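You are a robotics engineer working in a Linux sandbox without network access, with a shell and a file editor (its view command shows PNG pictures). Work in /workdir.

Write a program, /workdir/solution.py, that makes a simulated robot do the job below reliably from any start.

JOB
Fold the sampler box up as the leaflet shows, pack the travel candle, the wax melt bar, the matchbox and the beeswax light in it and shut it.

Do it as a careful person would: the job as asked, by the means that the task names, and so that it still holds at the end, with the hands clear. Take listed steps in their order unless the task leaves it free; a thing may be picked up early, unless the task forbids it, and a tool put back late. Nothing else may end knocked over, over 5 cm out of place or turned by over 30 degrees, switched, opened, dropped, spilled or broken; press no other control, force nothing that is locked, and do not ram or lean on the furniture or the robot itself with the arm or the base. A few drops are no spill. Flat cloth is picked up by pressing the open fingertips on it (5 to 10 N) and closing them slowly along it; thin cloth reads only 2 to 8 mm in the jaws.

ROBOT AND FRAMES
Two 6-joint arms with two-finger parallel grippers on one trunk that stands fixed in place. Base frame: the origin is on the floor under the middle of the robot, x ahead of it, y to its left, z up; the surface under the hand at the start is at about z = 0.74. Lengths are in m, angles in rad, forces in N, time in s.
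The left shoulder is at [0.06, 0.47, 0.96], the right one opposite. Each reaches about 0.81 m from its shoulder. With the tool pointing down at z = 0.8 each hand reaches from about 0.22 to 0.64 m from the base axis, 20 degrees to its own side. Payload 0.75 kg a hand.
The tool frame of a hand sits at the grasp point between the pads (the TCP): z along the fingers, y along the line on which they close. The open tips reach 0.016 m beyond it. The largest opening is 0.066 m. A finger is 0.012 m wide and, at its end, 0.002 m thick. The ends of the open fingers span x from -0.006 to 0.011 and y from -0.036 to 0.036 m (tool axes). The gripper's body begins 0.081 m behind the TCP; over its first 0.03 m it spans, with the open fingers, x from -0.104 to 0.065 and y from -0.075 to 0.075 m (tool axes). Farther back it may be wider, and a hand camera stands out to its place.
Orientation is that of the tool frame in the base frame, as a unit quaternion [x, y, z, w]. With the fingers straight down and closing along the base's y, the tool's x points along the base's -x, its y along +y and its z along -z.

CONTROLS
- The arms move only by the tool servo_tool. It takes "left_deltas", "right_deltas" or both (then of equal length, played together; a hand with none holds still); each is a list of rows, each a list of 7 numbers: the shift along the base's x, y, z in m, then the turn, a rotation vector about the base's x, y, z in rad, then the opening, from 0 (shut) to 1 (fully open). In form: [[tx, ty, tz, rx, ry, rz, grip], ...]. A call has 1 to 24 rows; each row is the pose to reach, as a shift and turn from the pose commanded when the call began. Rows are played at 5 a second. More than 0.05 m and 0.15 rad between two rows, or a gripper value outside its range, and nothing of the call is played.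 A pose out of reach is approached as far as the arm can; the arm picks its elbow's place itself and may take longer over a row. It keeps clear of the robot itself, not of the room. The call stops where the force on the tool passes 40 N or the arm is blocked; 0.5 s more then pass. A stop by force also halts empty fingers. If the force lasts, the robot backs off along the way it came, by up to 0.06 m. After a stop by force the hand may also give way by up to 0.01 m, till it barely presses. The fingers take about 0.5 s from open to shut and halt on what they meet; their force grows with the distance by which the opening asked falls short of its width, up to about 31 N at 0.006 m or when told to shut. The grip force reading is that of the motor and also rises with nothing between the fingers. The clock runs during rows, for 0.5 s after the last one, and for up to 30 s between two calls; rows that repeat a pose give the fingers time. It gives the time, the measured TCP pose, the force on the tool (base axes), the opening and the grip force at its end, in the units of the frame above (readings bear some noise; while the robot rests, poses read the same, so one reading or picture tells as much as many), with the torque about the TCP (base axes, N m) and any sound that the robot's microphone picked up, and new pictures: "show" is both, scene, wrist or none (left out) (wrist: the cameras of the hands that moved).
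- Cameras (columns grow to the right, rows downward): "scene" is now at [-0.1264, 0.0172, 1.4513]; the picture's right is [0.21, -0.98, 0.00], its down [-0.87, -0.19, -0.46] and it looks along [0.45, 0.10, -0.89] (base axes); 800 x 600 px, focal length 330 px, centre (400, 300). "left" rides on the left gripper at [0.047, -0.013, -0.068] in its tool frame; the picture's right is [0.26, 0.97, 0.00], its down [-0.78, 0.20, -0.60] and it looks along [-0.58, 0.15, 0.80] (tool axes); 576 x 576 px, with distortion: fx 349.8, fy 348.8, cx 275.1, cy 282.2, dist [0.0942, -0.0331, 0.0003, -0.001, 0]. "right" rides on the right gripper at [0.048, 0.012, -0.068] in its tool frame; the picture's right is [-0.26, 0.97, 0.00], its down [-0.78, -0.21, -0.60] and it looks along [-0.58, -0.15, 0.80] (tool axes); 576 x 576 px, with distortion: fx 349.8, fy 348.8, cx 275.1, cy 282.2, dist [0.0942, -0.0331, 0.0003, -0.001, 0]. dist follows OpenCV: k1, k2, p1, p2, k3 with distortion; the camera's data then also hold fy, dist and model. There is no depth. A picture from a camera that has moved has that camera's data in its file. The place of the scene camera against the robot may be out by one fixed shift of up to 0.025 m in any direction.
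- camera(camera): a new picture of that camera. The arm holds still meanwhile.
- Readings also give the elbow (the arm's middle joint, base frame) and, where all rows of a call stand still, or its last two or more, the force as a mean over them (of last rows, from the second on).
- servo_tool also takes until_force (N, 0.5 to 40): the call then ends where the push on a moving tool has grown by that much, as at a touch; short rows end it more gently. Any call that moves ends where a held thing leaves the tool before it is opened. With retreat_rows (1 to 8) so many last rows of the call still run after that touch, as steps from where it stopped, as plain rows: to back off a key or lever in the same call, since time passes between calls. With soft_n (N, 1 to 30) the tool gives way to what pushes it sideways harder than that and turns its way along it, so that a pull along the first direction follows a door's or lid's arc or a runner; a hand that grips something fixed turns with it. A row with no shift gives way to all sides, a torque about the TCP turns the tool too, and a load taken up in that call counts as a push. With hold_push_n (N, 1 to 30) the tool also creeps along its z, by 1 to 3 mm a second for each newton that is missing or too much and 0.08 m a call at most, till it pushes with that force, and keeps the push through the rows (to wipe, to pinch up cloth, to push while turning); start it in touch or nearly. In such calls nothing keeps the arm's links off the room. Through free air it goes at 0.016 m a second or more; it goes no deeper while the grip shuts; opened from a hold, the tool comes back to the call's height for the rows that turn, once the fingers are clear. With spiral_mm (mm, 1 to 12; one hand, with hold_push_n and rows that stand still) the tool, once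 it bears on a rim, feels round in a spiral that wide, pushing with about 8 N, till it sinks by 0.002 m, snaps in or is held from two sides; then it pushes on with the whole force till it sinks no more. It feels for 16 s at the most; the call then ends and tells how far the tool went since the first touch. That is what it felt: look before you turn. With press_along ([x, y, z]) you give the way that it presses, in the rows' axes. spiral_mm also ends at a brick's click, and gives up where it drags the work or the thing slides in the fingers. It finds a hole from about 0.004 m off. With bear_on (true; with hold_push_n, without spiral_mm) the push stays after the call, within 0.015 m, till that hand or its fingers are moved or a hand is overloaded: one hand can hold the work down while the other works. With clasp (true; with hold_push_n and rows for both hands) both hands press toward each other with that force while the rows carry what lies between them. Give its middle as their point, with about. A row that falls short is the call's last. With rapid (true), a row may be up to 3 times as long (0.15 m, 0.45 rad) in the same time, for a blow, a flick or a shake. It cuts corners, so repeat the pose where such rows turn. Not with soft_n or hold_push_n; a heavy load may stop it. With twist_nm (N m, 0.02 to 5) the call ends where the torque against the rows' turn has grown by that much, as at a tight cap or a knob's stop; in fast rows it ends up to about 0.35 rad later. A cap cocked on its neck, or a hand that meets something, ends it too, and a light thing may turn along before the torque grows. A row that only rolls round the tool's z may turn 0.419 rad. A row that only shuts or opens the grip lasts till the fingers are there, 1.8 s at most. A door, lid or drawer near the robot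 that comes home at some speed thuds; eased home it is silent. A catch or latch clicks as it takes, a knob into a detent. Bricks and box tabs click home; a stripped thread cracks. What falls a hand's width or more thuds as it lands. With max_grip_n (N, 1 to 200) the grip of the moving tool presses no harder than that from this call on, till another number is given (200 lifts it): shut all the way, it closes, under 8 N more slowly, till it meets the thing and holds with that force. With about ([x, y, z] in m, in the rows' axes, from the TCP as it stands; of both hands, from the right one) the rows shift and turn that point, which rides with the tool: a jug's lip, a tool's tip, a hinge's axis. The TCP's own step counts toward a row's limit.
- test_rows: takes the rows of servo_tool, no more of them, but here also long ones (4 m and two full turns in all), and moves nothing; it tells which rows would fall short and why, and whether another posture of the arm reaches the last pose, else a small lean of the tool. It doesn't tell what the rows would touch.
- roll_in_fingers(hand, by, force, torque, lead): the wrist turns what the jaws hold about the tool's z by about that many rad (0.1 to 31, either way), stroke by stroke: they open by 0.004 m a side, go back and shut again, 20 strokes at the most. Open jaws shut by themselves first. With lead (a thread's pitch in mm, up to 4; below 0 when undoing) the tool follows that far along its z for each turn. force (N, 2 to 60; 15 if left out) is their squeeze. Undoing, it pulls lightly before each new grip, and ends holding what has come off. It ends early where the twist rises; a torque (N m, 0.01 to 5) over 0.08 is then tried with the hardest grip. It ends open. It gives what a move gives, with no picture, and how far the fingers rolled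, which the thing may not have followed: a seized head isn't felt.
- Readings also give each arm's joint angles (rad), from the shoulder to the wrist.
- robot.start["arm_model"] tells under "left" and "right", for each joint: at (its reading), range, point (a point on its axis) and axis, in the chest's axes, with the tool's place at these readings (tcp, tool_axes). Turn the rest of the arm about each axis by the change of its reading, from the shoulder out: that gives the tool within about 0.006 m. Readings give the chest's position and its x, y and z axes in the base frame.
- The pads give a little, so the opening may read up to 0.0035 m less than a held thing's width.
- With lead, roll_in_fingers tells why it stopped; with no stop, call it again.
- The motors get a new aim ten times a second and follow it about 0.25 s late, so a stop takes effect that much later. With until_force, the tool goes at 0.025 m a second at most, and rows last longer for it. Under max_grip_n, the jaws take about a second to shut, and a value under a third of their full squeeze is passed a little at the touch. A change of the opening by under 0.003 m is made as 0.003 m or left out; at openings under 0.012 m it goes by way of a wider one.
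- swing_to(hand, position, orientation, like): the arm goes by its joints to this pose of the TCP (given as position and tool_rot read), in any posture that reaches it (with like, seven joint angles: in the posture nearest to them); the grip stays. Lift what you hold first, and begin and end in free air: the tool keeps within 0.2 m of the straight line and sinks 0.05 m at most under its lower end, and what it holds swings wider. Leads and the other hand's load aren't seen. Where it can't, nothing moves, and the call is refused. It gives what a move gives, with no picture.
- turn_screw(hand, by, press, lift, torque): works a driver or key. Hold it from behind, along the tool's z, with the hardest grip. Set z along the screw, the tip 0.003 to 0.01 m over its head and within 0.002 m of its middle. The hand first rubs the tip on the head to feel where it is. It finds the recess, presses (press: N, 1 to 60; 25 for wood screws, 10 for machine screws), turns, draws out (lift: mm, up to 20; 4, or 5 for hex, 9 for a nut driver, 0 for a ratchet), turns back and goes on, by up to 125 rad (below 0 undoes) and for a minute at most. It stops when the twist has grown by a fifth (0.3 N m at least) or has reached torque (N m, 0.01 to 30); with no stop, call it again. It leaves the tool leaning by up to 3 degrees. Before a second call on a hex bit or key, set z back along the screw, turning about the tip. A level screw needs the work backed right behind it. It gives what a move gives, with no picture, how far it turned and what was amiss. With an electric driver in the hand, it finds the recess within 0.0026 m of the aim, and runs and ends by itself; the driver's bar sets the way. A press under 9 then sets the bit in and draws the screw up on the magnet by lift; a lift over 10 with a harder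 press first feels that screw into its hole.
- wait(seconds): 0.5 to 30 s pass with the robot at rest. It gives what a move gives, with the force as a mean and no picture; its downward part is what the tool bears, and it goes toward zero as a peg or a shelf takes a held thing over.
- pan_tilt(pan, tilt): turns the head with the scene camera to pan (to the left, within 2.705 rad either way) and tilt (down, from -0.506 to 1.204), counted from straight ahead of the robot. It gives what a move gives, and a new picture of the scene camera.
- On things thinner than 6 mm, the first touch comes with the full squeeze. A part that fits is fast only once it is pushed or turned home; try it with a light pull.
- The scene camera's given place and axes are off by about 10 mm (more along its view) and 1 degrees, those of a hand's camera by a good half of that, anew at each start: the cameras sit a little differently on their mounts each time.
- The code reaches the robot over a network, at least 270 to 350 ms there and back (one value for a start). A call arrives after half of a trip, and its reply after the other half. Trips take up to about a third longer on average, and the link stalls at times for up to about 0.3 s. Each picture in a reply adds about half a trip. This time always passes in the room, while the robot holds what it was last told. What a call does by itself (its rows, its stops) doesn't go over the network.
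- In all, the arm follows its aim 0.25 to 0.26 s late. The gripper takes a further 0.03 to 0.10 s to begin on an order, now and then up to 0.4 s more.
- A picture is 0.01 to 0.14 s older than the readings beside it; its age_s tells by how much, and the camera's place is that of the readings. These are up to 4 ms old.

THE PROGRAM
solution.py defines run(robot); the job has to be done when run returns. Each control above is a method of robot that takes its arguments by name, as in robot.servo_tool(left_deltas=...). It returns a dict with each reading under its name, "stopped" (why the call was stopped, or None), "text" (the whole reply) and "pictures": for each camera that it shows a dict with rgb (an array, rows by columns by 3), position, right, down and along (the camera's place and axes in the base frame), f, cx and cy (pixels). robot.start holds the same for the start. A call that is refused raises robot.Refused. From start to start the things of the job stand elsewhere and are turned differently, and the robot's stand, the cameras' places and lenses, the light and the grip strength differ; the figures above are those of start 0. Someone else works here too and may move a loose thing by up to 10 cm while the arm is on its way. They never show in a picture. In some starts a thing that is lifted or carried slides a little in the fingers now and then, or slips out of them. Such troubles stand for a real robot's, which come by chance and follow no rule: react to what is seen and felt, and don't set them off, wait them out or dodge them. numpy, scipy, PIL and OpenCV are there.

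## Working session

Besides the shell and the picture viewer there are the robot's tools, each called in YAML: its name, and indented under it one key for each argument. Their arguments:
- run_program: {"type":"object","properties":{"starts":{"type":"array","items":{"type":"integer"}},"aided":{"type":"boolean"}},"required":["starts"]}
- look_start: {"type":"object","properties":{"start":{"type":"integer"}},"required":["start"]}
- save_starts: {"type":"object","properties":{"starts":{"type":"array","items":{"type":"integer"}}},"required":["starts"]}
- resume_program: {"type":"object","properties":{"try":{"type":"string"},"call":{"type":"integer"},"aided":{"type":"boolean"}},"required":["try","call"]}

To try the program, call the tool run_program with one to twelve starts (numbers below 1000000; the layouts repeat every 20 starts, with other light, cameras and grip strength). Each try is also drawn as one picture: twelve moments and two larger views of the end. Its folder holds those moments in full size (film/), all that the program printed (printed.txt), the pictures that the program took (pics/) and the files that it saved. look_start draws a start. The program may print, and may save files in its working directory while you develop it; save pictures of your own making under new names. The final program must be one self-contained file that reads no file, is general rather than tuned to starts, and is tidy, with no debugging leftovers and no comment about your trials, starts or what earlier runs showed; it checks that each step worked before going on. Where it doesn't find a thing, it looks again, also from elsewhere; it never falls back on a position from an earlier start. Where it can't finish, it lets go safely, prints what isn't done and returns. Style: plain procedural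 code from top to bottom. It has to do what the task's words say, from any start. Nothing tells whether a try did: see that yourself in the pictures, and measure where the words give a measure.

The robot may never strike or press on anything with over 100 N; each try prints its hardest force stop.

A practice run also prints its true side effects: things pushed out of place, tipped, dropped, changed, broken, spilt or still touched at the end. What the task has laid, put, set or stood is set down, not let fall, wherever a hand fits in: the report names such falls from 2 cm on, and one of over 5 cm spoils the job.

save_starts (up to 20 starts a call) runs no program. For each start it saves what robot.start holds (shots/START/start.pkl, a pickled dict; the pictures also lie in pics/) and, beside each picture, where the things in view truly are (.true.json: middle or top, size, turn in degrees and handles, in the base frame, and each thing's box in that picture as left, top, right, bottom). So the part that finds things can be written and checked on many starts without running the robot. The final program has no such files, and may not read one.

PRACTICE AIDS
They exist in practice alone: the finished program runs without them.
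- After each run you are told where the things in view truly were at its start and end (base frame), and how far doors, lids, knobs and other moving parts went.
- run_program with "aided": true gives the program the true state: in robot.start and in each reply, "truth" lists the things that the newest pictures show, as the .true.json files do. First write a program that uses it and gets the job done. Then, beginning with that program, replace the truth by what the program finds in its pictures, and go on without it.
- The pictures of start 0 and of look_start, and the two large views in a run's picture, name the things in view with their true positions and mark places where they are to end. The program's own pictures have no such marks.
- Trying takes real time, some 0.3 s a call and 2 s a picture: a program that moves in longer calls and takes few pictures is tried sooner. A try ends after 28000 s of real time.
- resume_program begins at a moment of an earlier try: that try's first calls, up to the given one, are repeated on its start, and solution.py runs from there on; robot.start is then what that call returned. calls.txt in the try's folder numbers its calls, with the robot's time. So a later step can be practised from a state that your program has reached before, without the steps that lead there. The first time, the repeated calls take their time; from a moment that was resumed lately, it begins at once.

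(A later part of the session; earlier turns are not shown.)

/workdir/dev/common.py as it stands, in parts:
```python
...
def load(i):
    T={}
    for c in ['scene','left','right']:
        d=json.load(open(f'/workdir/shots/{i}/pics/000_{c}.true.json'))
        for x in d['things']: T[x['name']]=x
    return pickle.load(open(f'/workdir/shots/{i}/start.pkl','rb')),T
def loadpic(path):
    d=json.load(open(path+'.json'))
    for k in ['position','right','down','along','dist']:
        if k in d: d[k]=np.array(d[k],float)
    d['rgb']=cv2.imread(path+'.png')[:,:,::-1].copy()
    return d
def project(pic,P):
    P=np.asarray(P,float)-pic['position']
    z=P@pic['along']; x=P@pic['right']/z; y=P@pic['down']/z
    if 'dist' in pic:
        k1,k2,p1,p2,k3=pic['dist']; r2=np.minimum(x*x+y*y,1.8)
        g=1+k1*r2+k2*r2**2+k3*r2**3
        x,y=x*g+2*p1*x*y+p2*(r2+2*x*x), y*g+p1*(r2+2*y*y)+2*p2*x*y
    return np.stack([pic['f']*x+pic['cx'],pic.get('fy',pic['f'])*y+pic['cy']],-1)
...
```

View /workdir/pics/m.png

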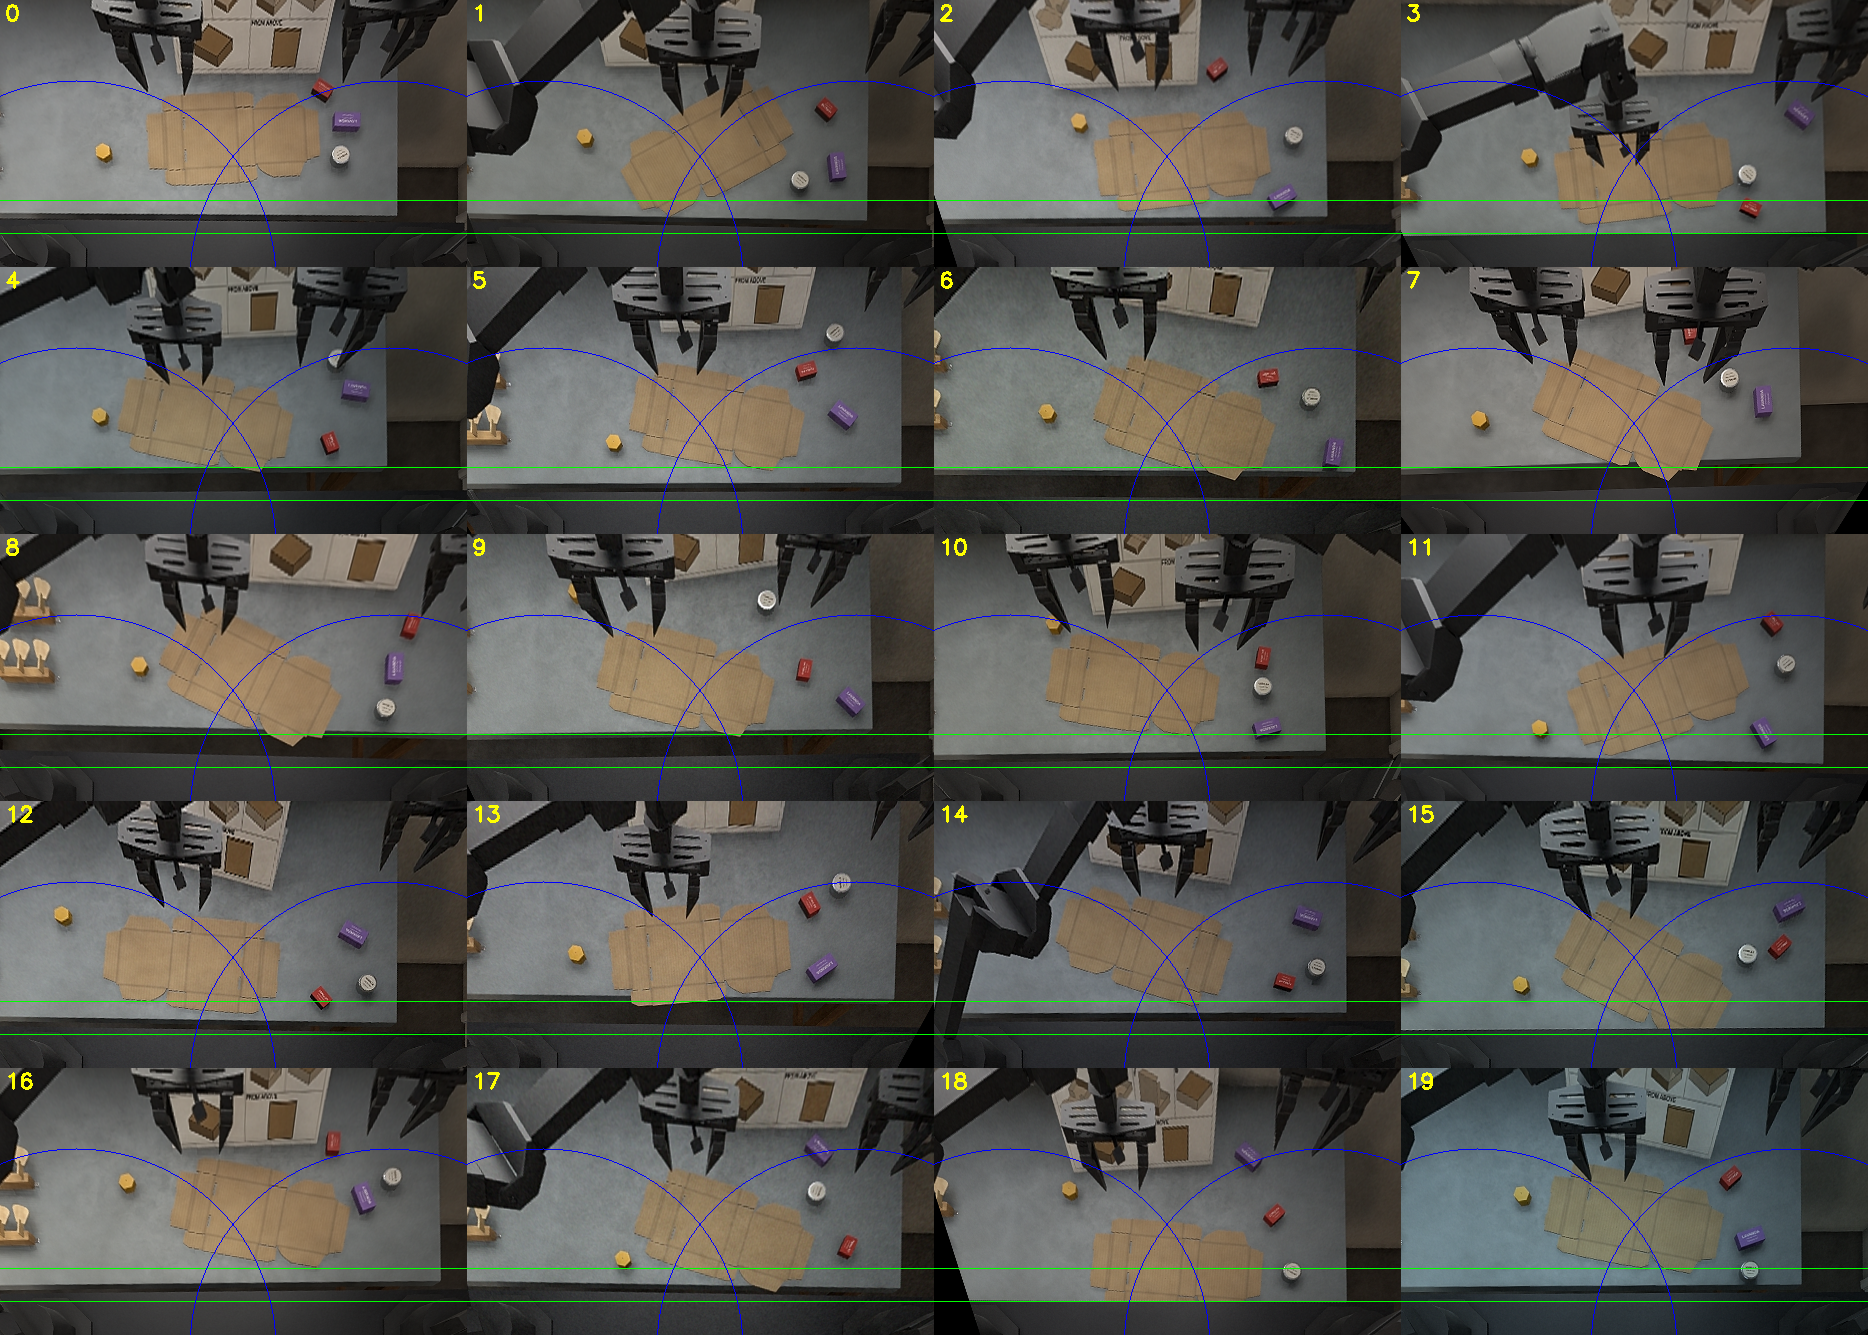

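```bash
cd /workdir/dev; cat > kin.py <<'EOF'
import numpy as np
from scipy.spatial.transform import Rotation as Rot
def rot(v): return Rot.from_rotvec(np.asarray(v,float)).as_matrix()
def rotvec(R): return Rot.from_matrix(R).as_rotvec()
def unit(v):
    v=np.asarray(v,float); return v/np.linalg.norm(v)
J=[0,1,3,4,5,6]
def fk(m,q,chest=np.array([0,0,0.96])):
    R=np.eye(3); t=np.zeros(3); pts=[]; axs=[]
    for i in J:
        a=unit(m['axis'][i]); c=np.array(m['point'][i])
        pts.append(R@c+t+chest); axs.append(R@a)
        Ri=rot(a*(q[i]-m['at'][i]))
        t=R@(c-Ri@c)+t; R=R@Ri
    return R@np.array(m['tcp'])+t+chest, R@np.array(m['tool_axes']).T, np.array(pts), np.array(axs)
def ik(m,q,p,R,n=30):
    q=np.array(q,float); lo,hi=np.array(m['range']).T
    for _ in range(n):
        p1,R1,pts,axs=fk(m,q)
        e=np.r_[p-p1,0.2*rotvec(R@R1.T)]
        if np.linalg.norm(e)<2e-4: break
        Jm=np.vstack([np.cross(axs,p1-pts).T,0.2*axs.T])
        d=Jm.T@np.linalg.solve(Jm@Jm.T+1e-5*np.eye(6),e)
        q[J]+=d*min(1,0.3/np.abs(d).max()); q=np.clip(q,lo,hi)
    return q,np.linalg.norm(e)
EOF
python3 -c "
from common import *; from kin import *
s,T=load(0)
m=s['arm_model']['right']
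print(fk(m,[0.469, 0.557, 0.0, 2.054, -2.374, 0.546, 2.712])[:2], Rot.from_quat([-0.008, 0.88, 0.007, 0.476]).as_matrix())
for h in ['left','right']:
  m=s['arm_model'][h]
  print(*fk(m,np.zeros(7)),sep='\n')
m=s['arm_model']['right']
D=np.diag([-1.,1,-1])
for tilt in [0,10,20,30,45]:
  for r in [0.3,0.4,0.5,0.55,0.58,0.6,0.63,0.66,0.7,0.75]:
    q,e=ik(m,m['at'],np.array([0.06+r,-0.47,0.76]),rot([0,-np.radians(tilt),0])@D,100)
    print(tilt,r,q[[1,3,4,5]],round(e,4), fk(m,q)[2][2,2].round(3)) if r in(0.4,0.55,0.6,0.66,0.7) else 0
"
```

```text
(array([ 0.5491, -0.3029,  0.815 ]), array([[-0.5474, -0.0207,  0.8367],
       [-0.0078,  0.9998,  0.0195],
       [-0.8369,  0.0041, -0.5474]])) [[-0.5472 -0.0207  0.8367]
 [-0.0074  0.9998  0.0199]
 [-0.837   0.0047 -0.5472]]
[0.1194 0.47   1.7598]
[[ 1.      0.0007 -0.001 ]
 [-0.0007  1.     -0.    ]
 [ 0.001   0.      1.    ]]
[[0.06   0.47   0.912 ]
 [0.06   0.47   0.96  ]
 [0.1195 0.47   1.26  ]
 [0.1195 0.47   1.4601]
 [0.1195 0.47   1.5601]
 [0.1195 0.47   1.6648]]
[[ 0.      0.     -1.    ]
 [-0.0001  1.      0.    ]
 [-0.0001  1.     -0.    ]
 [ 0.0002  0.0001 -1.    ]
 [-0.0001  1.     -0.    ]
 [ 0.0002  0.     -1.    ]]
[ 0.1194 -0.4699  1.7598]
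[[ 1.     -0.0008 -0.0009]
 [ 0.0008  1.      0.    ]
 [ 0.0009 -0.      1.    ]]
[[ 0.06   -0.47    0.9119]
 [ 0.06   -0.47    0.96  ]
 [ 0.1195 -0.47    1.26  ]
 [ 0.1196 -0.47    1.46  ]
 [ 0.1195 -0.4699  1.56  ]
 [ 0.1195 -0.47    1.6648]]
[[ 0.      0.      1.    ]
 [ 0.0001  1.      0.    ]
 [ 0.0001  1.      0.    ]
 [-0.      0.0001  1.    ]
 [-0.      1.     -0.    ]
 [-0.0001  0.      1.    ]]
0 0.4 [ 0.5368  1.8951 -0.0001  0.7105] 0.0 1.187
0 0.55 [ 0.9473  1.0609 -0.0001  1.1343] 0.0 1.087
0 0.6 [ 1.2217  0.4741 -0.0001  1.4309] 0.0104 1.007
0 0.66 [ 1.1211  0.3349 -0.0001  1.4864] 0.1557 1.037
0 0.7 [ 1.0985  0.3349 -0.0001  1.4679] 0.1671 1.043
10 0.4 [ 0.4731  2.0429 -0.      0.4519] 0.0 1.2
10 0.55 [ 0.8332  1.3036 -0.0001  0.831 ] 0.0001 1.118
10 0.6 [ 1.0167  0.9312 -0.0001  1.02  ] 0.0 1.067
10 0.66 [ 1.2217  0.171  -0.0001  1.399 ] 0.0786 1.007
10 0.7 [ 1.1185  0.3349 -0.0001  1.3048] 0.1683 1.038
20 0.4 [0.4355 2.1779 0.0003 0.1799] 0.0 1.207
20 0.55 [ 0.7565  1.4983 -0.      0.5386] 0.0 1.137
20 0.6 [ 0.9038  1.1947 -0.      0.6949] 0.0 1.099
20 0.66 [ 1.1821  0.6272 -0.      0.9841] 0.0 1.019
20 0.7 [ 1.2217  0.3624 -0.      1.1185] 0.1723 1.007
30 0.4 [ 0.431   2.2965 -0.0009 -0.1086] 0.0 1.208
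30 0.55 [0.7119 1.6587 0.002  0.2481] 0.0002 1.148
30 0.6 [ 0.8377  1.3911 -0.0001  0.39  ] 0.0 1.117
30 0.66 [ 1.0382  0.9733 -0.0002  0.6073] 0.0001 1.061
30 0.7 [ 1.2217  0.4824 -0.      0.8589] 0.0421 1.007
45 0.4 [ 0.4994  2.4315 -3.0543  0.5719] 0.0136 1.195
45 0.55 [ 0.707   1.8377 -0.0008 -0.1876] 0.0 1.149
45 0.6 [ 0.808   1.6005 -0.0198 -0.0513] 0.0001 1.124
45 0.66 [ 0.961   1.2605 -0.001   0.1354] 0.0002 1.083
45 0.7 [ 1.0995  0.9637 -0.001   0.2937] 0.0001 1.043
```

```bash
cd /workdir/dev; cat > mot.py <<'EOF'
import numpy as np, pickle, os
from kin import *
S={'cmd':{}, 'grip':{}, 'n':0}
HANDS=('left','right')
DOWN=np.diag([-1.,1,-1])
def pose(h):
    r=S['last']; return np.array(r[h+'_position']),Rot.from_quat(r[h+'_tool_rot']).as_matrix()
def begin(robot):
    S['robot']=robot; S['last']=robot.start
    S['model']=robot.start.get('arm_model') or pickle.load(open('/workdir/shots/0/start.pkl','rb'))['arm_model']
    for h in HANDS:
        S['cmd'][h]=pose(h); S['grip'][h]=min(1,robot.start[h+'_width']/0.0659)
def truth():
    return {x['name'].replace('sampler box ',''):x for x in S['last'].get('truth',[])}
def angles():
    return {k:v['now'] for k,v in truth().items() if 'now' in v and abs(v['now'])>0.5}
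def line(a,b,step=0.04,turn=0.13):
    (p0,R0),(p1,R1)=a,b
    d=np.array(p1)-p0; rv=rotvec(R1@R0.T)
    n=int(max(np.linalg.norm(d)/step,np.linalg.norm(rv)/turn))+1
    return [(p0+d*k/n,rot(rv*k/n)@R0) for k in range(1,n+1)]
def play(paths,grip=None,show=None,**opt):
    """paths: hand -> list of poses (p,R) or (p,R,g)."""
    n=max(len(v) for v in paths.values())
    for h in paths:
        if grip is not None: S['grip'][h]=grip
    for k in range(0,n,24):
        kw=dict(opt); end={}
        for h,path in paths.items():
            p0,R0=S['cmd'][h]; rows=[]
            for i in range(k,min(n,k+24)):
                w=path[min(i,len(path)-1)]
                if len(w)>2: S['grip'][h]=w[2]
                rows.append([float(x) for x in (*(w[0]-p0),*rotvec(w[1]@R0.T),S['grip'][h])])
            kw[h+'_deltas']=rows; end[h]=(np.array(w[0]),w[1])
        if show and k+24>=n: kw['show']=show
        r=S['last']=S['robot'].servo_tool(**kw); S['n']+=1
        for h in paths:
            S['cmd'][h]=end[h]
            if r['stopped'] or 'hold_push_n' in opt or 'short' in r['text']: S['cmd'][h]=pose(h)
        if r['stopped'] or 'short' in r['text']:
            print('   !!',r['stopped'],[l for l in r['text'].split('\n') if not l.startswith(('left_','right_','chest','head','time')) and 'joints allow' not in l])
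            break
    return r
def go(h,p,R=None,grip=None,step=0.04,**opt):
    if R is None: R=S['cmd'][h][1]
    return play({h:line(S['cmd'][h],(np.array(p,float),R),step)},grip,**opt)
def by(h,d,**opt):
    return go(h,S['cmd'][h][0]+np.array(d,float),**opt)
def rep(h,tag=''):
    r=S['last']; p,R=pose(h); c=S['cmd'][h]
    print(f"#{S['n']} t={r['time']} {tag} {h[0]} p={np.round(p,4).tolist()} err={np.round((p-c[0])*1000,1).tolist()} rerr={np.round(np.degrees(rotvec(R@c[1].T)),1).tolist()} F={r[h+'_contact_force']} w={r[h+'_width']} q={np.round(np.array(r[h+'_joint angles'])[J],2).tolist()}", angles() if r.get('pictures') else '')
def snap(cam):
    r=S['last']=S['robot'].camera(camera=cam); S['n']+=1
    return r['pictures'][cam]
def tool(z,x):
    z=unit(z); x=np.array(x,float); x=unit(x-z*(x@z))
    return np.c_[x,np.cross(z,x),z]
def Rz(deg): return rot([0,0,np.radians(deg)])
def Ry(deg): return rot([0,np.radians(deg),0])
def Rx(deg): return rot([np.radians(deg),0,0])
EOF
cd ..; cat > solution.py <<'EOF'
import sys; sys.path.insert(0,'/workdir/dev')
from mot import *
def run(robot):
    begin(robot)
    go('right',[0.3,-0.42,1.0],DOWN,1); rep('right')
    go('left',[0.3,0.35,1.0],DOWN,1); rep('left')
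    S['last']=robot.pan_tilt(pan=0.0,tilt=0.95); S['n']+=1
    for p,R in [([0.36,0.10,0.95],DOWN),([0.36,0.10,0.86],DOWN),([0.36,0.16,0.86],Rz(-70)@DOWN),([0.36,0.04,0.86],Rz(-70)@DOWN),([0.43,0.2,0.82],Rz(-70)@DOWN),([0.3,0.2,0.80],Rz(-70)@DOWN)]:
        go('left',p,R,1); play({'left':[S['cmd']['left']]*2},show='wrist'); rep('left')
    play({'left':[S['cmd']['left']]*4},grip=0,show='wrist'); rep('left')
    play({'left':[S['cmd']['left']]*4},grip=0.3,show='wrist'); rep('left')
    play({'left':[S['cmd']['left']]*4},grip=0,show='wrist'); rep('left')
    go('left',[0.3,0.25,0.77]); rep('left')
    for k in range(12):
        by('left',[0,0,-0.002]); rep('left')
    go('left',[0.3,0.35,1.0],DOWN,1); rep('left')
    for p,R in [([0.36,-0.15,0.95],DOWN),([0.36,-0.15,0.86],DOWN),([0.40,-0.27,0.86],Rz(70)@DOWN),([0.40,-0.14,0.86],Rz(70)@DOWN)]:
        go('right',p,R,1); play({'right':[S['cmd']['right']]*2},show='wrist'); rep('right')
    for x in S['last']['truth']: print(x['name'],x.get('centre'),x.get('pivot'),x.get('axis'))
EOF
```

```text
(no output)
```

run_program:
  starts: [2]
  aided: true

```text
start 2: the program ran to its end; ended at 66 s after 40 calls; force stops 0; side effects: none; picture: runs/003_start2/film.png
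truly, at the start (base frame, m): sampler box middle [0.409, 0.002, 0.741], turned -174.0 degrees; travel candle middle [0.472, -0.392, 0.75], turned -117.0 degrees; sampler box inside top [0.409, 0.0, 0.743], turned -174.0 degrees; wax melt bar middle [0.298, -0.356, 0.749], turned -61.0 degrees; matchbox middle [0.671, -0.171, 0.748], turned 128.0 degrees; beeswax light middle [0.515, 0.232, 0.749], turned 166.0 degrees; sampler box right side middle [0.299, -0.009, 0.741], turned to 0.0 degrees (shut 90.0, open 0.0); sampler box front wall middle [0.398, 0.108, 0.741], turned to -0.0 degrees (shut 90.0, open 0.0); sampler box right front ear middle [0.288, 0.098, 0.741], turned to -0.0 degrees (shut 90.0, open 0.0); sampler box right lid wing middle [0.33, -0.218, 0.741], turned to 0.0 degrees (shut 90.0, open 0.0); sampler box wall top middle [0.396, 0.135, 0.741], turned to -0.0 degrees (shut 90.0, open 0.0); sampler box lid middle [0.43, -0.204, 0.741], turned to 0.0 degrees (shut 90.0, open 0.0); sampler box inner wall middle [0.393, 0.163, 0.741], turned to 0.0 degrees (shut 90.0, open 0.0); sampler box right back ear middle [0.31, -0.114, 0.741], turned to 0.0 degrees (shut 90.0, open 0.0); sampler box back wall middle [0.42, -0.104, 0.741], turned to -0.0 degrees (shut 90.0, open 0.0); sampler box lid flap middle [0.44, -0.3, 0.741], turned to 0.0 degrees (shut 90.0, open 0.0)
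truly, at the end (base frame, m): sampler box middle [0.409, 0.002, 0.741], turned -174.0 degrees; travel candle middle [0.472, -0.392, 0.75], turned -117.0 degrees; sampler box inside top [0.409, 0.0, 0.743], turned -174.0 degrees; wax melt bar middle [0.298, -0.356, 0.749], turned -61.0 degrees; matchbox middle [0.671, -0.171, 0.748], turned 128.0 degrees; beeswax light middle [0.515, 0.232, 0.749], turned 166.0 degrees; sampler box back wall middle [0.42, -0.104, 0.741], turned to -0.0 degrees (shut 90.0, open 0.0); sampler box lid middle [0.43, -0.204, 0.741], turned to 0.0 degrees (shut 90.0, open 0.0); sampler box right back ear middle [0.31, -0.114, 0.741], turned to 0.0 degrees (shut 90.0, open 0.0); sampler box right lid wing middle [0.33, -0.218, 0.741], turned to 0.0 degrees (shut 90.0, open 0.0); sampler box left lid wing middle [0.531, -0.197, 0.741], turned to 0.0 degrees (shut 90.0, open 0.0); sampler box left back ear middle [0.53, -0.092, 0.741], turned to 0.0 degrees (shut 90.0, open 0.0); sampler box lid flap middle [0.44, -0.3, 0.741], turned to 0.0 degrees (shut 90.0, open 0.0); sampler box right side middle [0.299, -0.009, 0.741], turned to 0.0 degrees (shut 90.0, open 0.0); sampler box left side middle [0.52, 0.013, 0.741], turned to 0.0 degrees (shut 90.0, open 0.0); sampler box front wall middle [0.398, 0.108, 0.741], turned to -0.0 degrees (shut 90.0, open 0.0)
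truly, parts that move: sampler box right side turns from 90 (shut) to 0 (open) degrees: 0 at the start, 0 to 0 on the way, 0 at the end; sampler box front wall turns from 90 (shut) to 0 (open) degrees: -0 at the start, -0 to -0 on the way, -0 at the end; sampler box right front ear turns from 90 (shut) to 0 (open) degrees: -0 at the start, -0 to -0 on the way, -0 at the end; sampler box right lid wing turns from 90 (shut) to 0 (open) degrees: 0 at the start, 0 to 0 on the way, 0 at the end; sampler box wall top turns from 90 (shut) to 0 (open) degrees: -0 at the start, -0 to -0 on the way, -0 at the end; sampler box lid turns from 90 (shut) to 0 (open) degrees: 0 at the start, 0 to 0 on the way, 0 at the end; sampler box inner wall turns from 90 (shut) to 0 (open) degrees: 0 at the start, 0 to 0 on the way, 0 at the end; sampler box right back ear turns from 90 (shut) to 0 (open) degrees: 0 at the start, 0 to 0 on the way, 0 at the end
 
#28 t=44.9  l p=[0.2985, 0.252, 0.7637] err=[-1.5, 2.0, 11.7] rerr=[-1.0, 1.1, 0.1] F=[1.0, -0.6, 3.4] w=0.0 q=[0.72, 0.37, 2.21, 0.05, 0.56, -0.54] 
#29 t=46.0  l p=[0.2986, 0.2522, 0.761] err=[-1.4, 2.2, 11.0] rerr=[-1.0, 1.1, 0.1] F=[0.0, -0.4, 3.0] w=0.0 q=[0.72, 0.38, 2.21, 0.05, 0.56, -0.54] 
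#30 t=47.1  l p=[0.298, 0.2522, 0.76] err=[-2.0, 2.2, 12.0] rerr=[-0.9, 1.3, 0.0] F=[0.4, -0.2, 2.7] w=0.0 q=[0.72, 0.38, 2.21, 0.05, 0.56, -0.54] 
#31 t=48.1  l p=[0.2982, 0.2523, 0.7581] err=[-1.8, 2.3, 12.1] rerr=[-0.9, 1.3, 0.0] F=[0.2, -1.0, 2.7] w=0.0 q=[0.72, 0.39, 2.21, 0.05, 0.55, -0.54] 
#32 t=51.0  l p=[0.2996, 0.3519, 1.0034] err=[-0.4, 1.9, 3.4] rerr=[-0.5, 1.0, -0.8] F=[-0.7, 0.2, -3.4] w=0.066 q=[0.45, -0.27, 2.05, 0.02, 1.38, 0.43] 
#34 t=54.8  r p=[0.3564, -0.1512, 0.9539] err=[-3.6, -1.2, 3.9] rerr=[0.2, -0.3, 0.1] F=[-3.7, -4.8, -0.7] w=0.066 q=[0.82, 0.3, 1.53, -0.0, 1.31, 0.82] {}
#36 t=57.8  r p=[0.3581, -0.1492, 0.8683] err=[-1.9, 0.8, 8.3] rerr=[0.5, -0.5, 0.1] F=[0.8, 0.7, 1.8] w=0.066 q=[0.82, 0.4, 1.67, -0.0, 1.06, 0.82] {}
#38 t=62.1  r p=[0.3961, -0.2714, 0.8524] err=[-3.9, -1.4, -7.6] rerr=[0.2, 2.3, -0.0] F=[4.6, 4.2, -1.6] w=0.066 q=[0.52, 0.32, 1.86, 0.03, 0.99, -0.72] {}
#40 t=65.2  r p=[0.3983, -0.1448, 0.8595] err=[-1.7, -4.8, -0.5] rerr=[0.6, 0.9, -0.1] F=[-3.7, -4.0, -0.9] w=0.066 q=[0.76, 0.52, 1.51, 0.02, 1.12, -0.47] {}
sampler box [0.409, 0.002, 0.741] None None
travel candle [0.472, -0.392, 0.75] None None
sampler box inside None None None
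wax melt bar [0.298, -0.356, 0.749] None None
matchbox [0.671, -0.171, 0.748] None None
beeswax light [0.515, 0.232, 0.749] None None
sampler box back wall [0.42, -0.104, 0.741] [0.417, -0.079, 0.741] [-0.99, -0.1, 0.0]
sampler box lid [0.43, -0.204, 0.741] [0.422, -0.128, 0.741] [-0.99, -0.1, 0.0]
sampler box right back ear [0.31, -0.114, 0.741] [0.306, -0.087, 0.741] [-0.99, -0.1, 0.0]
sampler box right lid wing [0.33, -0.218, 0.741] [0.349, -0.213, 0.741] [-0.1, 0.99, 0.0]
sampler box left lid wing [0.531, -0.197, 0.741] [0.512, -0.196, 0.741] [0.1, -0.99, 0.0]
sampler box left back ear [0.53, -0.092, 0.741] [0.528, -0.064, 0.741] [-0.99, -0.1, 0.0]
sampler box lid flap [0.44, -0.3, 0.741] [0.438, -0.28, 0.741] [-0.99, -0.1, 0.0]
sampler box right side [0.299, -0.009, 0.741] [0.323, -0.007, 0.741] [-0.1, 0.99, 0.0]
sampler box left side [0.52, 0.013, 0.741] [0.495, 0.011, 0.741] [0.1, -0.99, 0.0]
sampler box front wall [0.398, 0.108, 0.741] [0.401, 0.083, 0.741] [0.99, 0.1, 0.0]
```

```bash
cd /workdir; d=$(ls -d runs/* | tail -1); ls $d/pics/*.png; cat $d/printed.txt
```

```text
runs/003_start2/pics/000_left.png
runs/003_start2/pics/000_right.png
runs/003_start2/pics/000_scene.png
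runs/003_start2/pics/003_scene.png
runs/003_start2/pics/005_left.png
runs/003_start2/pics/008_left.png
runs/003_start2/pics/010_left.png
runs/003_start2/pics/013_left.png
runs/003_start2/pics/016_left.png
runs/003_start2/pics/018_left.png
runs/003_start2/pics/019_left.png
runs/003_start2/pics/021_left.png
runs/003_start2/pics/022_left.png
runs/003_start2/pics/042_right.png
runs/003_start2/pics/045_right.png
runs/003_start2/pics/047_right.png
runs/003_start2/pics/050_right.png
#1 t=1.9  r p=[0.2994, -0.4193, 1.0015] err=[-0.6, 0.7, 1.5] rerr=[0.1, 0.6, 0.1] F=[5.5, 1.3, 2.2] w=0.066 q=[0.21, -0.35, 2.12, 0.0, 1.38, 0.2] 
#2 t=4.6  l p=[0.3, 0.3465, 1.0055] err=[0.0, -3.5, 5.5] rerr=[-0.2, 0.3, -0.2] F=[4.8, -1.9, 2.5] w=0.066 q=[0.47, -0.27, 2.04, 0.01, 1.37, 0.46] 
#5 t=9.9  l p=[0.3572, 0.1059, 0.9557] err=[-2.8, 5.9, 5.7] rerr=[-0.5, -0.2, 0.0] F=[-4.0, 6.4, -1.8] w=0.066 q=[0.88, 0.41, 1.35, 0.0, 1.37, 0.88] {}
#7 t=12.8  l p=[0.3594, 0.1026, 0.8694] err=[-0.6, 2.6, 9.4] rerr=[-0.8, -0.5, 0.0] F=[1.0, -1.1, 3.3] w=0.066 q=[0.89, 0.51, 1.49, 0.0, 1.13, 0.88] {}
#9 t=17.2  l p=[0.3567, 0.1624, 0.8567] err=[-3.3, 2.4, -3.3] rerr=[0.5, 2.3, 0.0] F=[4.4, -5.4, -0.8] w=0.066 q=[0.79, 0.42, 1.69, 0.03, 1.07, -0.44] {}
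#11 t=20.4  l p=[0.3597, 0.0468, 0.8665] err=[-0.3, 6.8, 6.5] rerr=[-0.6, 1.4, 0.1] F=[-5.4, 7.9, -0.5] w=0.066 q=[0.94, 0.68, 1.2, 0.03, 1.27, -0.28] {}
#13 t=23.7  l p=[0.4256, 0.2064, 0.8126] err=[-4.4, 6.4, -7.4] rerr=[0.3, 2.8, 0.1] F=[5.5, -5.0, -2.4] w=0.066 q=[0.61, 0.56, 1.6, 0.03, 1.01, -0.62] {}
#15 t=26.8  l p=[0.2994, 0.2062, 0.8001] err=[-0.6, 6.2, 0.1] rerr=[0.3, 2.3, -0.2] F=[2.6, -3.9, -3.4] w=0.066 q=[0.82, 0.35, 2.05, 0.04, 0.77, -0.43] {}
#16 t=29.1  l p=[0.2989, 0.2052, 0.7999] err=[-1.1, 5.2, -0.1] rerr=[0.0, 2.2, -0.0] F=[2.6, -3.5, -2.6] w=0.0 q=[0.82, 0.35, 2.05, 0.04, 0.77, -0.43] {}
#17 t=31.6  l p=[0.2991, 0.2055, 0.8] err=[-0.9, 5.5, 0.0] rerr=[0.2, 2.1, -0.2] F=[0.3, -0.4, 0.6] w=0.0201 q=[0.82, 0.35, 2.05, 0.04, 0.77, -0.43] {}
#18 t=33.7  l p=[0.2986, 0.2051, 0.8] err=[-1.4, 5.1, 0.0] rerr=[0.0, 2.2, -0.2] F=[-1.4, -0.5, 0.0] w=0.0 q=[0.82, 0.35, 2.05, 0.04, 0.77, -0.44] {}
#19 t=35.1  l p=[0.2958, 0.255, 0.776] err=[-4.2, 5.0, 6.0] rerr=[0.1, 2.3, -0.0] F=[3.6, -3.7, -3.0] w=0.0 q=[0.72, 0.34, 2.2, 0.04, 0.63, -0.53] 
#20 t=36.2  l p=[0.2964, 0.2546, 0.7758] err=[-3.6, 4.6, 7.8] rerr=[-0.3, 1.9, 0.0] F=[2.2, -1.1, 0.3] w=0.0 q=[0.72, 0.34, 2.21, 0.04, 0.62, -0.54] 
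#21 t=37.3  l p=[0.2976, 0.2539, 0.7757] err=[-2.4, 3.9, 9.7] rerr=[-0.5, 1.6, -0.0] F=[0.0, -1.3, 0.8] w=0.0 q=[0.72, 0.34, 2.21, 0.04, 0.61, -0.54] 
#22 t=38.4  l p=[0.2985, 0.2529, 0.7754] err=[-1.5, 2.9, 11.4] rerr=[-0.7, 1.4, -0.0] F=[0.0, -0.8, 1.5] w=0.0 q=[0.72, 0.34, 2.21, 0.04, 0.61, -0.54] 
#23 t=39.4  l p=[0.2992, 0.2525, 0.7738] err=[-0.8, 2.5, 11.8] rerr=[-0.9, 1.2, -0.0] F=[0.9, 0.1, 2.4] w=0.0 q=[0.72, 0.34, 2.21, 0.04, 0.6, -0.54] 
#24 t=40.5  l p=[0.2991, 0.2523, 0.7718] err=[-0.9, 2.3, 11.8] rerr=[-0.9, 1.2, -0.0] F=[0.4, 0.3, 1.8] w=0.0 q=[0.72, 0.35, 2.21, 0.04, 0.59, -0.54] 
#25 t=41.6  l p=[0.2985, 0.2524, 0.7691] err=[-1.5, 2.4, 11.1] rerr=[-0.8, 1.3, -0.0] F=[0.2, 0.6, 2.6] w=0.0 q=[0.72, 0.36, 2.21, 0.04, 0.59, -0.54] 
#26 t=42.7  l p=[0.2988, 0.252, 0.7674] err=[-1.2, 2.0, 11.4] rerr=[-0.9, 1.2, -0.0] F=[0.9, 0.2, 2.4] w=0.0 q=[0.72, 0.36, 2.21, 0.05, 0.58, -0.54] 
#27 t=43.8  l p=[0.2986, 0.2521, 0.7656] err=[-1.4, 2.1, 11.6] rerr=[-0.9, 1.3, -0.0] F=[-0.1, -0.1, 2.3] w=0.0 q=[0.72, 0.37, 2.21, 0.05, 0.57, -0.54] 
#28 t=44.9  l p=[0.2985, 0.252, 0.7637] err=[-1.5, 2.0, 11.7] rerr=[-1.0, 1.1, 0.1] F=[1.0, -0.6, 3.4] w=0.0 q=[0.72, 0.37, 2.21, 0.05, 0.56, -0.54] 
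#29 t=46.0  l p=[0.2986, 0.2522, 0.761] err=[-1.4, 2.2, 11.0] rerr=[-1.0, 1.1, 0.1] F=[0.0, -0.4, 3.0] w=0.0 q=[0.72, 0.38, 2.21, 0.05, 0.56, -0.54] 
#30 t=47.1  l p=[0.298, 0.2522, 0.76] err=[-2.0, 2.2, 12.0] rerr=[-0.9, 1.3, 0.0] F=[0.4, -0.2, 2.7] w=0.0 q=[0.72, 0.38, 2.21, 0.05, 0.56, -0.54] 
#31 t=48.1  l p=[0.2982, 0.2523, 0.7581] err=[-1.8, 2.3, 12.1] rerr=[-0.9, 1.3, 0.0] F=[0.2, -1.0, 2.7] w=0.0 q=[0.72, 0.39, 2.21, 0.05, 0.55, -0.54] 
#32 t=51.0  l p=[0.2996, 0.3519, 1.0034] err=[-0.4, 1.9, 3.4] rerr=[-0.5, 1.0, -0.8] F=[-0.7, 0.2, -3.4] w=0.066 q=[0.45, -0.27, 2.05, 0.02, 1.38, 0.43] 
#34 t=54.8  r p=[0.3564, -0.1512, 0.9539] err=[-3.6, -1.2, 3.9] rerr=[0.2, -0.3, 0.1] F=[-3.7, -4.8, -0.7] w=0.066 q=[0.82, 0.3, 1.53, -0.0, 1.31, 0.82] {}
#36 t=57.8  r p=[0.3581, -0.1492, 0.8683] err=[-1.9, 0.8, 8.3] rerr=[0.5, -0.5, 0.1] F=[0.8, 0.7, 1.8] w=0.066 q=[0.82, 0.4, 1.67, -0.0, 1.06, 0.82] {}
#38 t=62.1  r p=[0.3961, -0.2714, 0.8524] err=[-3.9, -1.4, -7.6] rerr=[0.2, 2.3, -0.0] F=[4.6, 4.2, -1.6] w=0.066 q=[0.52, 0.32, 1.86, 0.03, 0.99, -0.72] {}
#40 t=65.2  r p=[0.3983, -0.1448, 0.8595] err=[-1.7, -4.8, -0.5] rerr=[0.6, 0.9, -0.1] F=[-3.7, -4.0, -0.9] w=0.066 q=[0.76, 0.52, 1.51, 0.02, 1.12, -0.47] {}
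sampler box [0.409, 0.002, 0.741] None None
travel candle [0.472, -0.392, 0.75] None None
sampler box inside None None None
wax melt bar [0.298, -0.356, 0.749] None None
matchbox [0.671, -0.171, 0.748] None None
beeswax light [0.515, 0.232, 0.749] None None
sampler box back wall [0.42, -0.104, 0.741] [0.417, -0.079, 0.741] [-0.99, -0.1, 0.0]
sampler box lid [0.43, -0.204, 0.741] [0.422, -0.128, 0.741] [-0.99, -0.1, 0.0]
sampler box right back ear [0.31, -0.114, 0.741] [0.306, -0.087, 0.741] [-0.99, -0.1, 0.0]
sampler box right lid wing [0.33, -0.218, 0.741] [0.349, -0.213, 0.741] [-0.1, 0.99, 0.0]
sampler box left lid wing [0.531, -0.197, 0.741] [0.512, -0.196, 0.741] [0.1, -0.99, 0.0]
sampler box left back ear [0.53, -0.092, 0.741] [0.528, -0.064, 0.741] [-0.99, -0.1, 0.0]
sampler box lid flap [0.44, -0.3, 0.741] [0.438, -0.28, 0.741] [-0.99, -0.1, 0.0]
sampler box right side [0.299, -0.009, 0.741] [0.323, -0.007, 0.741] [-0.1, 0.99, 0.0]
sampler box left side [0.52, 0.013, 0.741] [0.495, 0.011, 0.741] [0.1, -0.99, 0.0]
sampler box front wall [0.398, 0.108, 0.741] [0.401, 0.083, 0.741] [0.99, 0.1, 0.0]
```

```bash
cd /workdir; cat > dev/mont.py <<'EOF'
import sys,glob,cv2,numpy as np
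# usage: mont.py rundir(or 'last') cols scale names...
d=sys.argv[1]
if d=='last': d=sorted(glob.glob('/workdir/runs/*'))[-1]
elif not d.startswith('/'): d=glob.glob('/workdir/runs/'+d+'*')[0]
cols=int(sys.argv[2]); sc=float(sys.argv[3]); names=sys.argv[4:]
fs=[]
for n in names:
    if n.startswith('last'):
        fs+=sorted(glob.glob(d+'/pics/*.png'))[-int(n[4:]):]
    else: fs+=sorted(glob.glob(d+'/pics/'+n+'*.png')) or sorted(glob.glob(d+'/'+n+'*.png')) or sorted(glob.glob(d+'/'+n+'*.jpg'))
ims=[]
for f in fs:
    im=cv2.imread(f)
    if im.shape[:2]==(600,800): im=im[100:484,208:592]
    im=cv2.resize(im,(576,576),interpolation=cv2.INTER_CUBIC)
    im=(255*(im/255.)**0.75).astype(np.uint8)
    im=cv2.resize(im,None,fx=sc,fy=sc,interpolation=cv2.INTER_AREA if sc<1 else cv2.INTER_CUBIC)
    cv2.putText(im,f.split('/')[-1][:-4],(4,16),0,0.55,(0,255,255),2); ims.append(im)
while len(ims)%cols: ims.append(ims[0]*0)
cv2.imwrite('/workdir/pics/m.png',np.vstack([np.hstack(ims[r:r+cols]) for r in range(0,len(ims),cols)]))
EOF
python3 dev/mont.py last 4 0.8 003 005 008 010 013 016 018 019 021 042 047 050
```

```text
(no output)
```

View /workdir/pics/m.png

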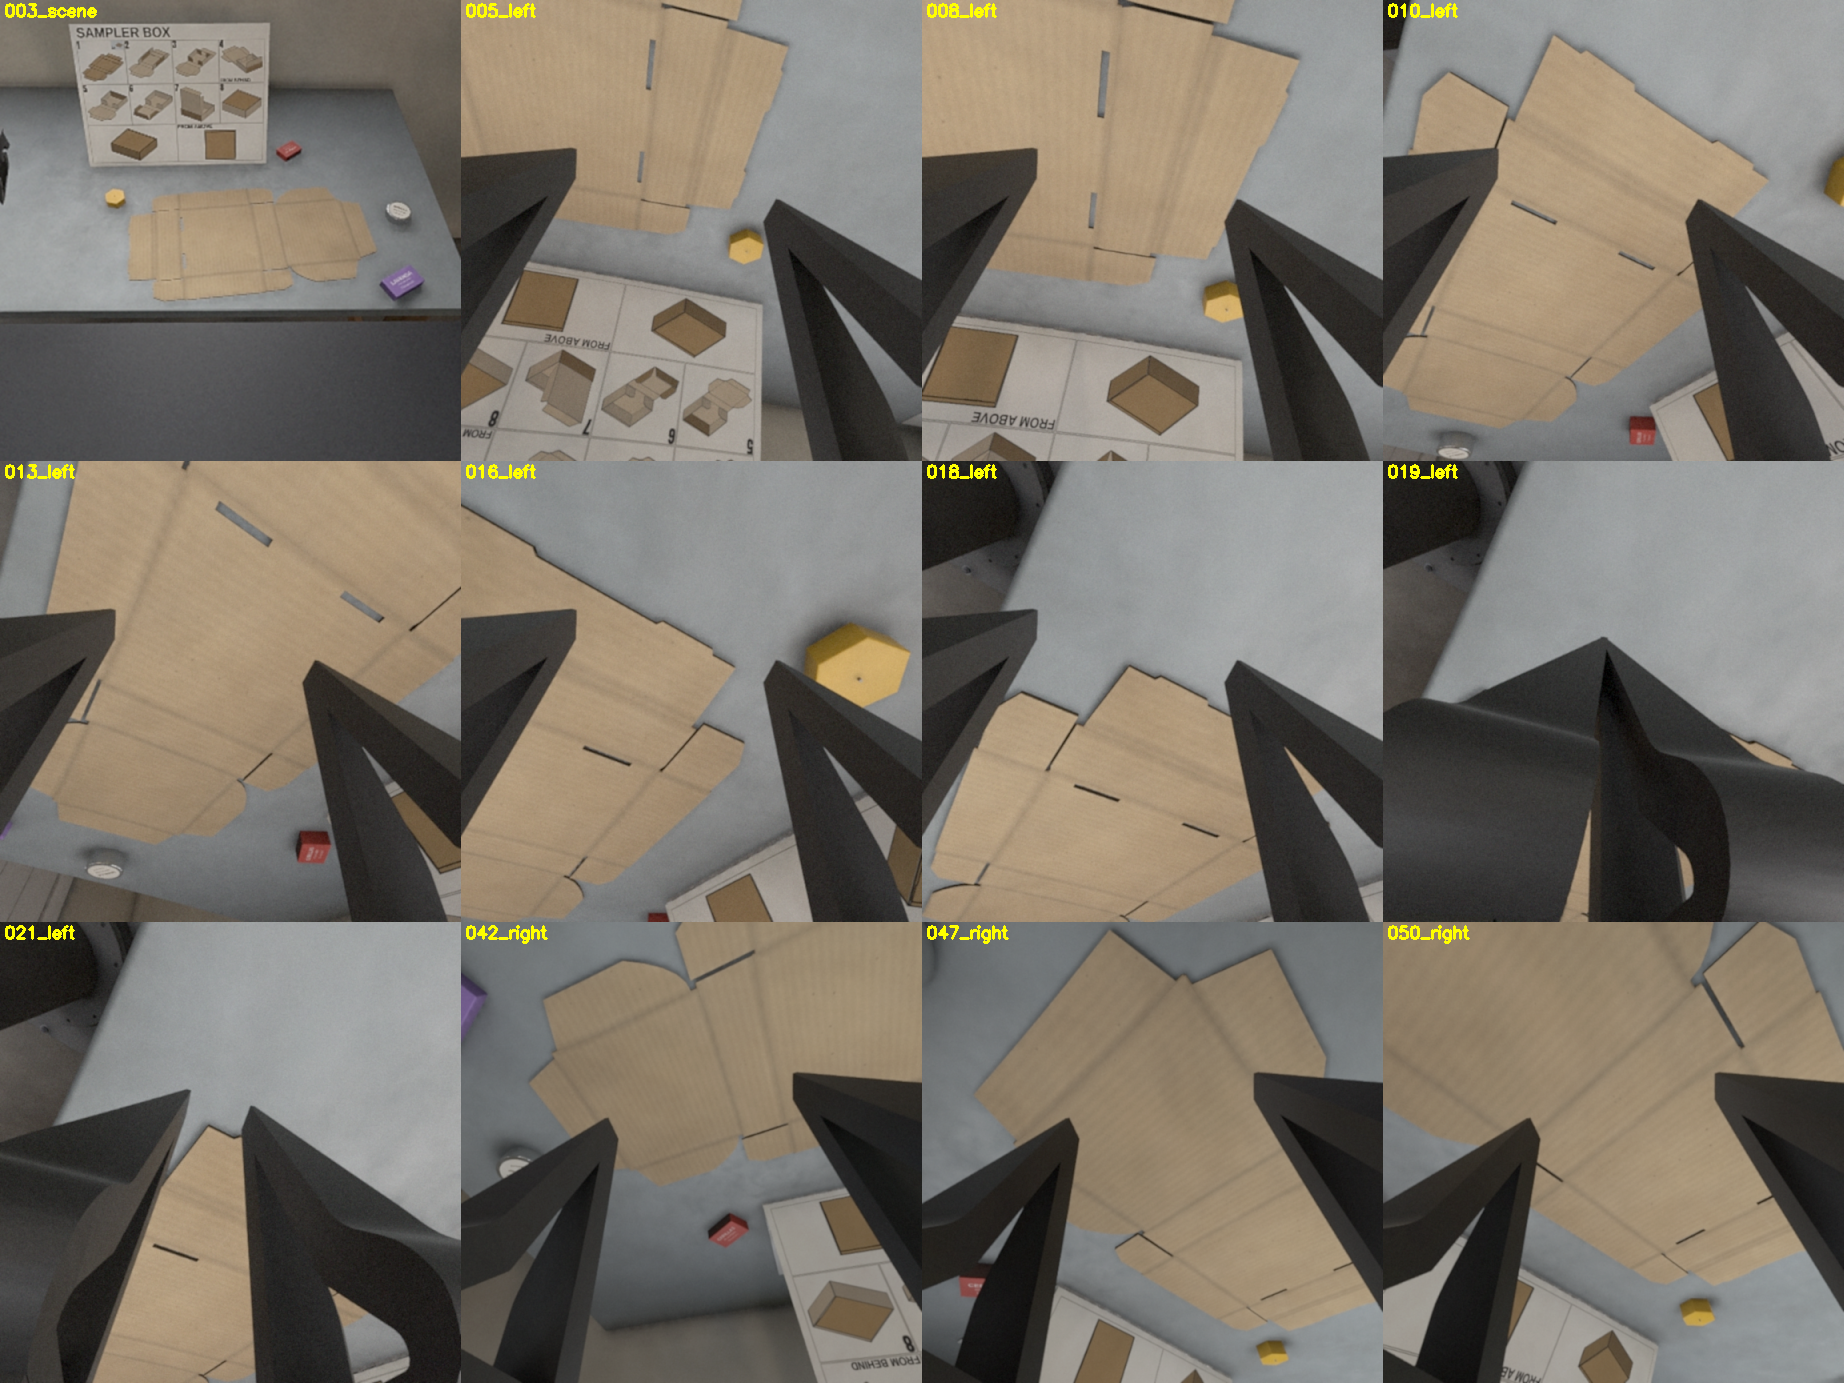

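```bash
cd /workdir/dev; cat > t1.py <<'EOF'
from common import *; from kin import *
c=np.array([0.409,0.002,0.74]); yaw=np.radians(-174.2)
B=rot([0,0,yaw])
def boxview(pic,x0,x1,y0,y1,res=0.0003,z=0.002):
    xs=np.arange(x0,x1,res); ys=np.arange(y0,y1,res)
    X,Y=np.meshgrid(xs,ys,indexing='ij')
    P=np.stack([X,Y,X*0+z],-1)@B.T+c
    uv=project(pic,P).astype(np.float32)
    im=cv2.remap(pic['rgb'],uv[...,0],uv[...,1],cv2.INTER_CUBIC)[:,:,::-1].copy()
    im=(255*(im/255.)**0.7).astype(np.uint8)
    for x in np.arange(-0.2,0.2,0.02):
        r=int(round((x-x0)/res)); cv2.line(im,(0,r),(12,r),(255,0,0),1); cv2.putText(im,'%d'%round(x*1000),(14,r+4),0,0.4,(255,0,0),1)
    for y in np.arange(-0.2,0.4,0.02):
        r=int(round((y-y0)/res)); cv2.line(im,(r,0),(r,12),(255,0,0),1); cv2.putText(im,'%d'%round(y*1000),(r-10,24),0,0.4,(255,0,0),1)
    return im
a=boxview(loadpic('../runs/003_start2/pics/005_left'),-0.15,0.15,-0.21,0.05)
b=boxview(loadpic('../runs/003_start2/pics/042_right'),-0.15,0.15,0.05,0.35)
cv2.imwrite('../pics/m.png',np.hstack([a,b]))
EOF
python3 t1.py
```

```text
(no output)
```

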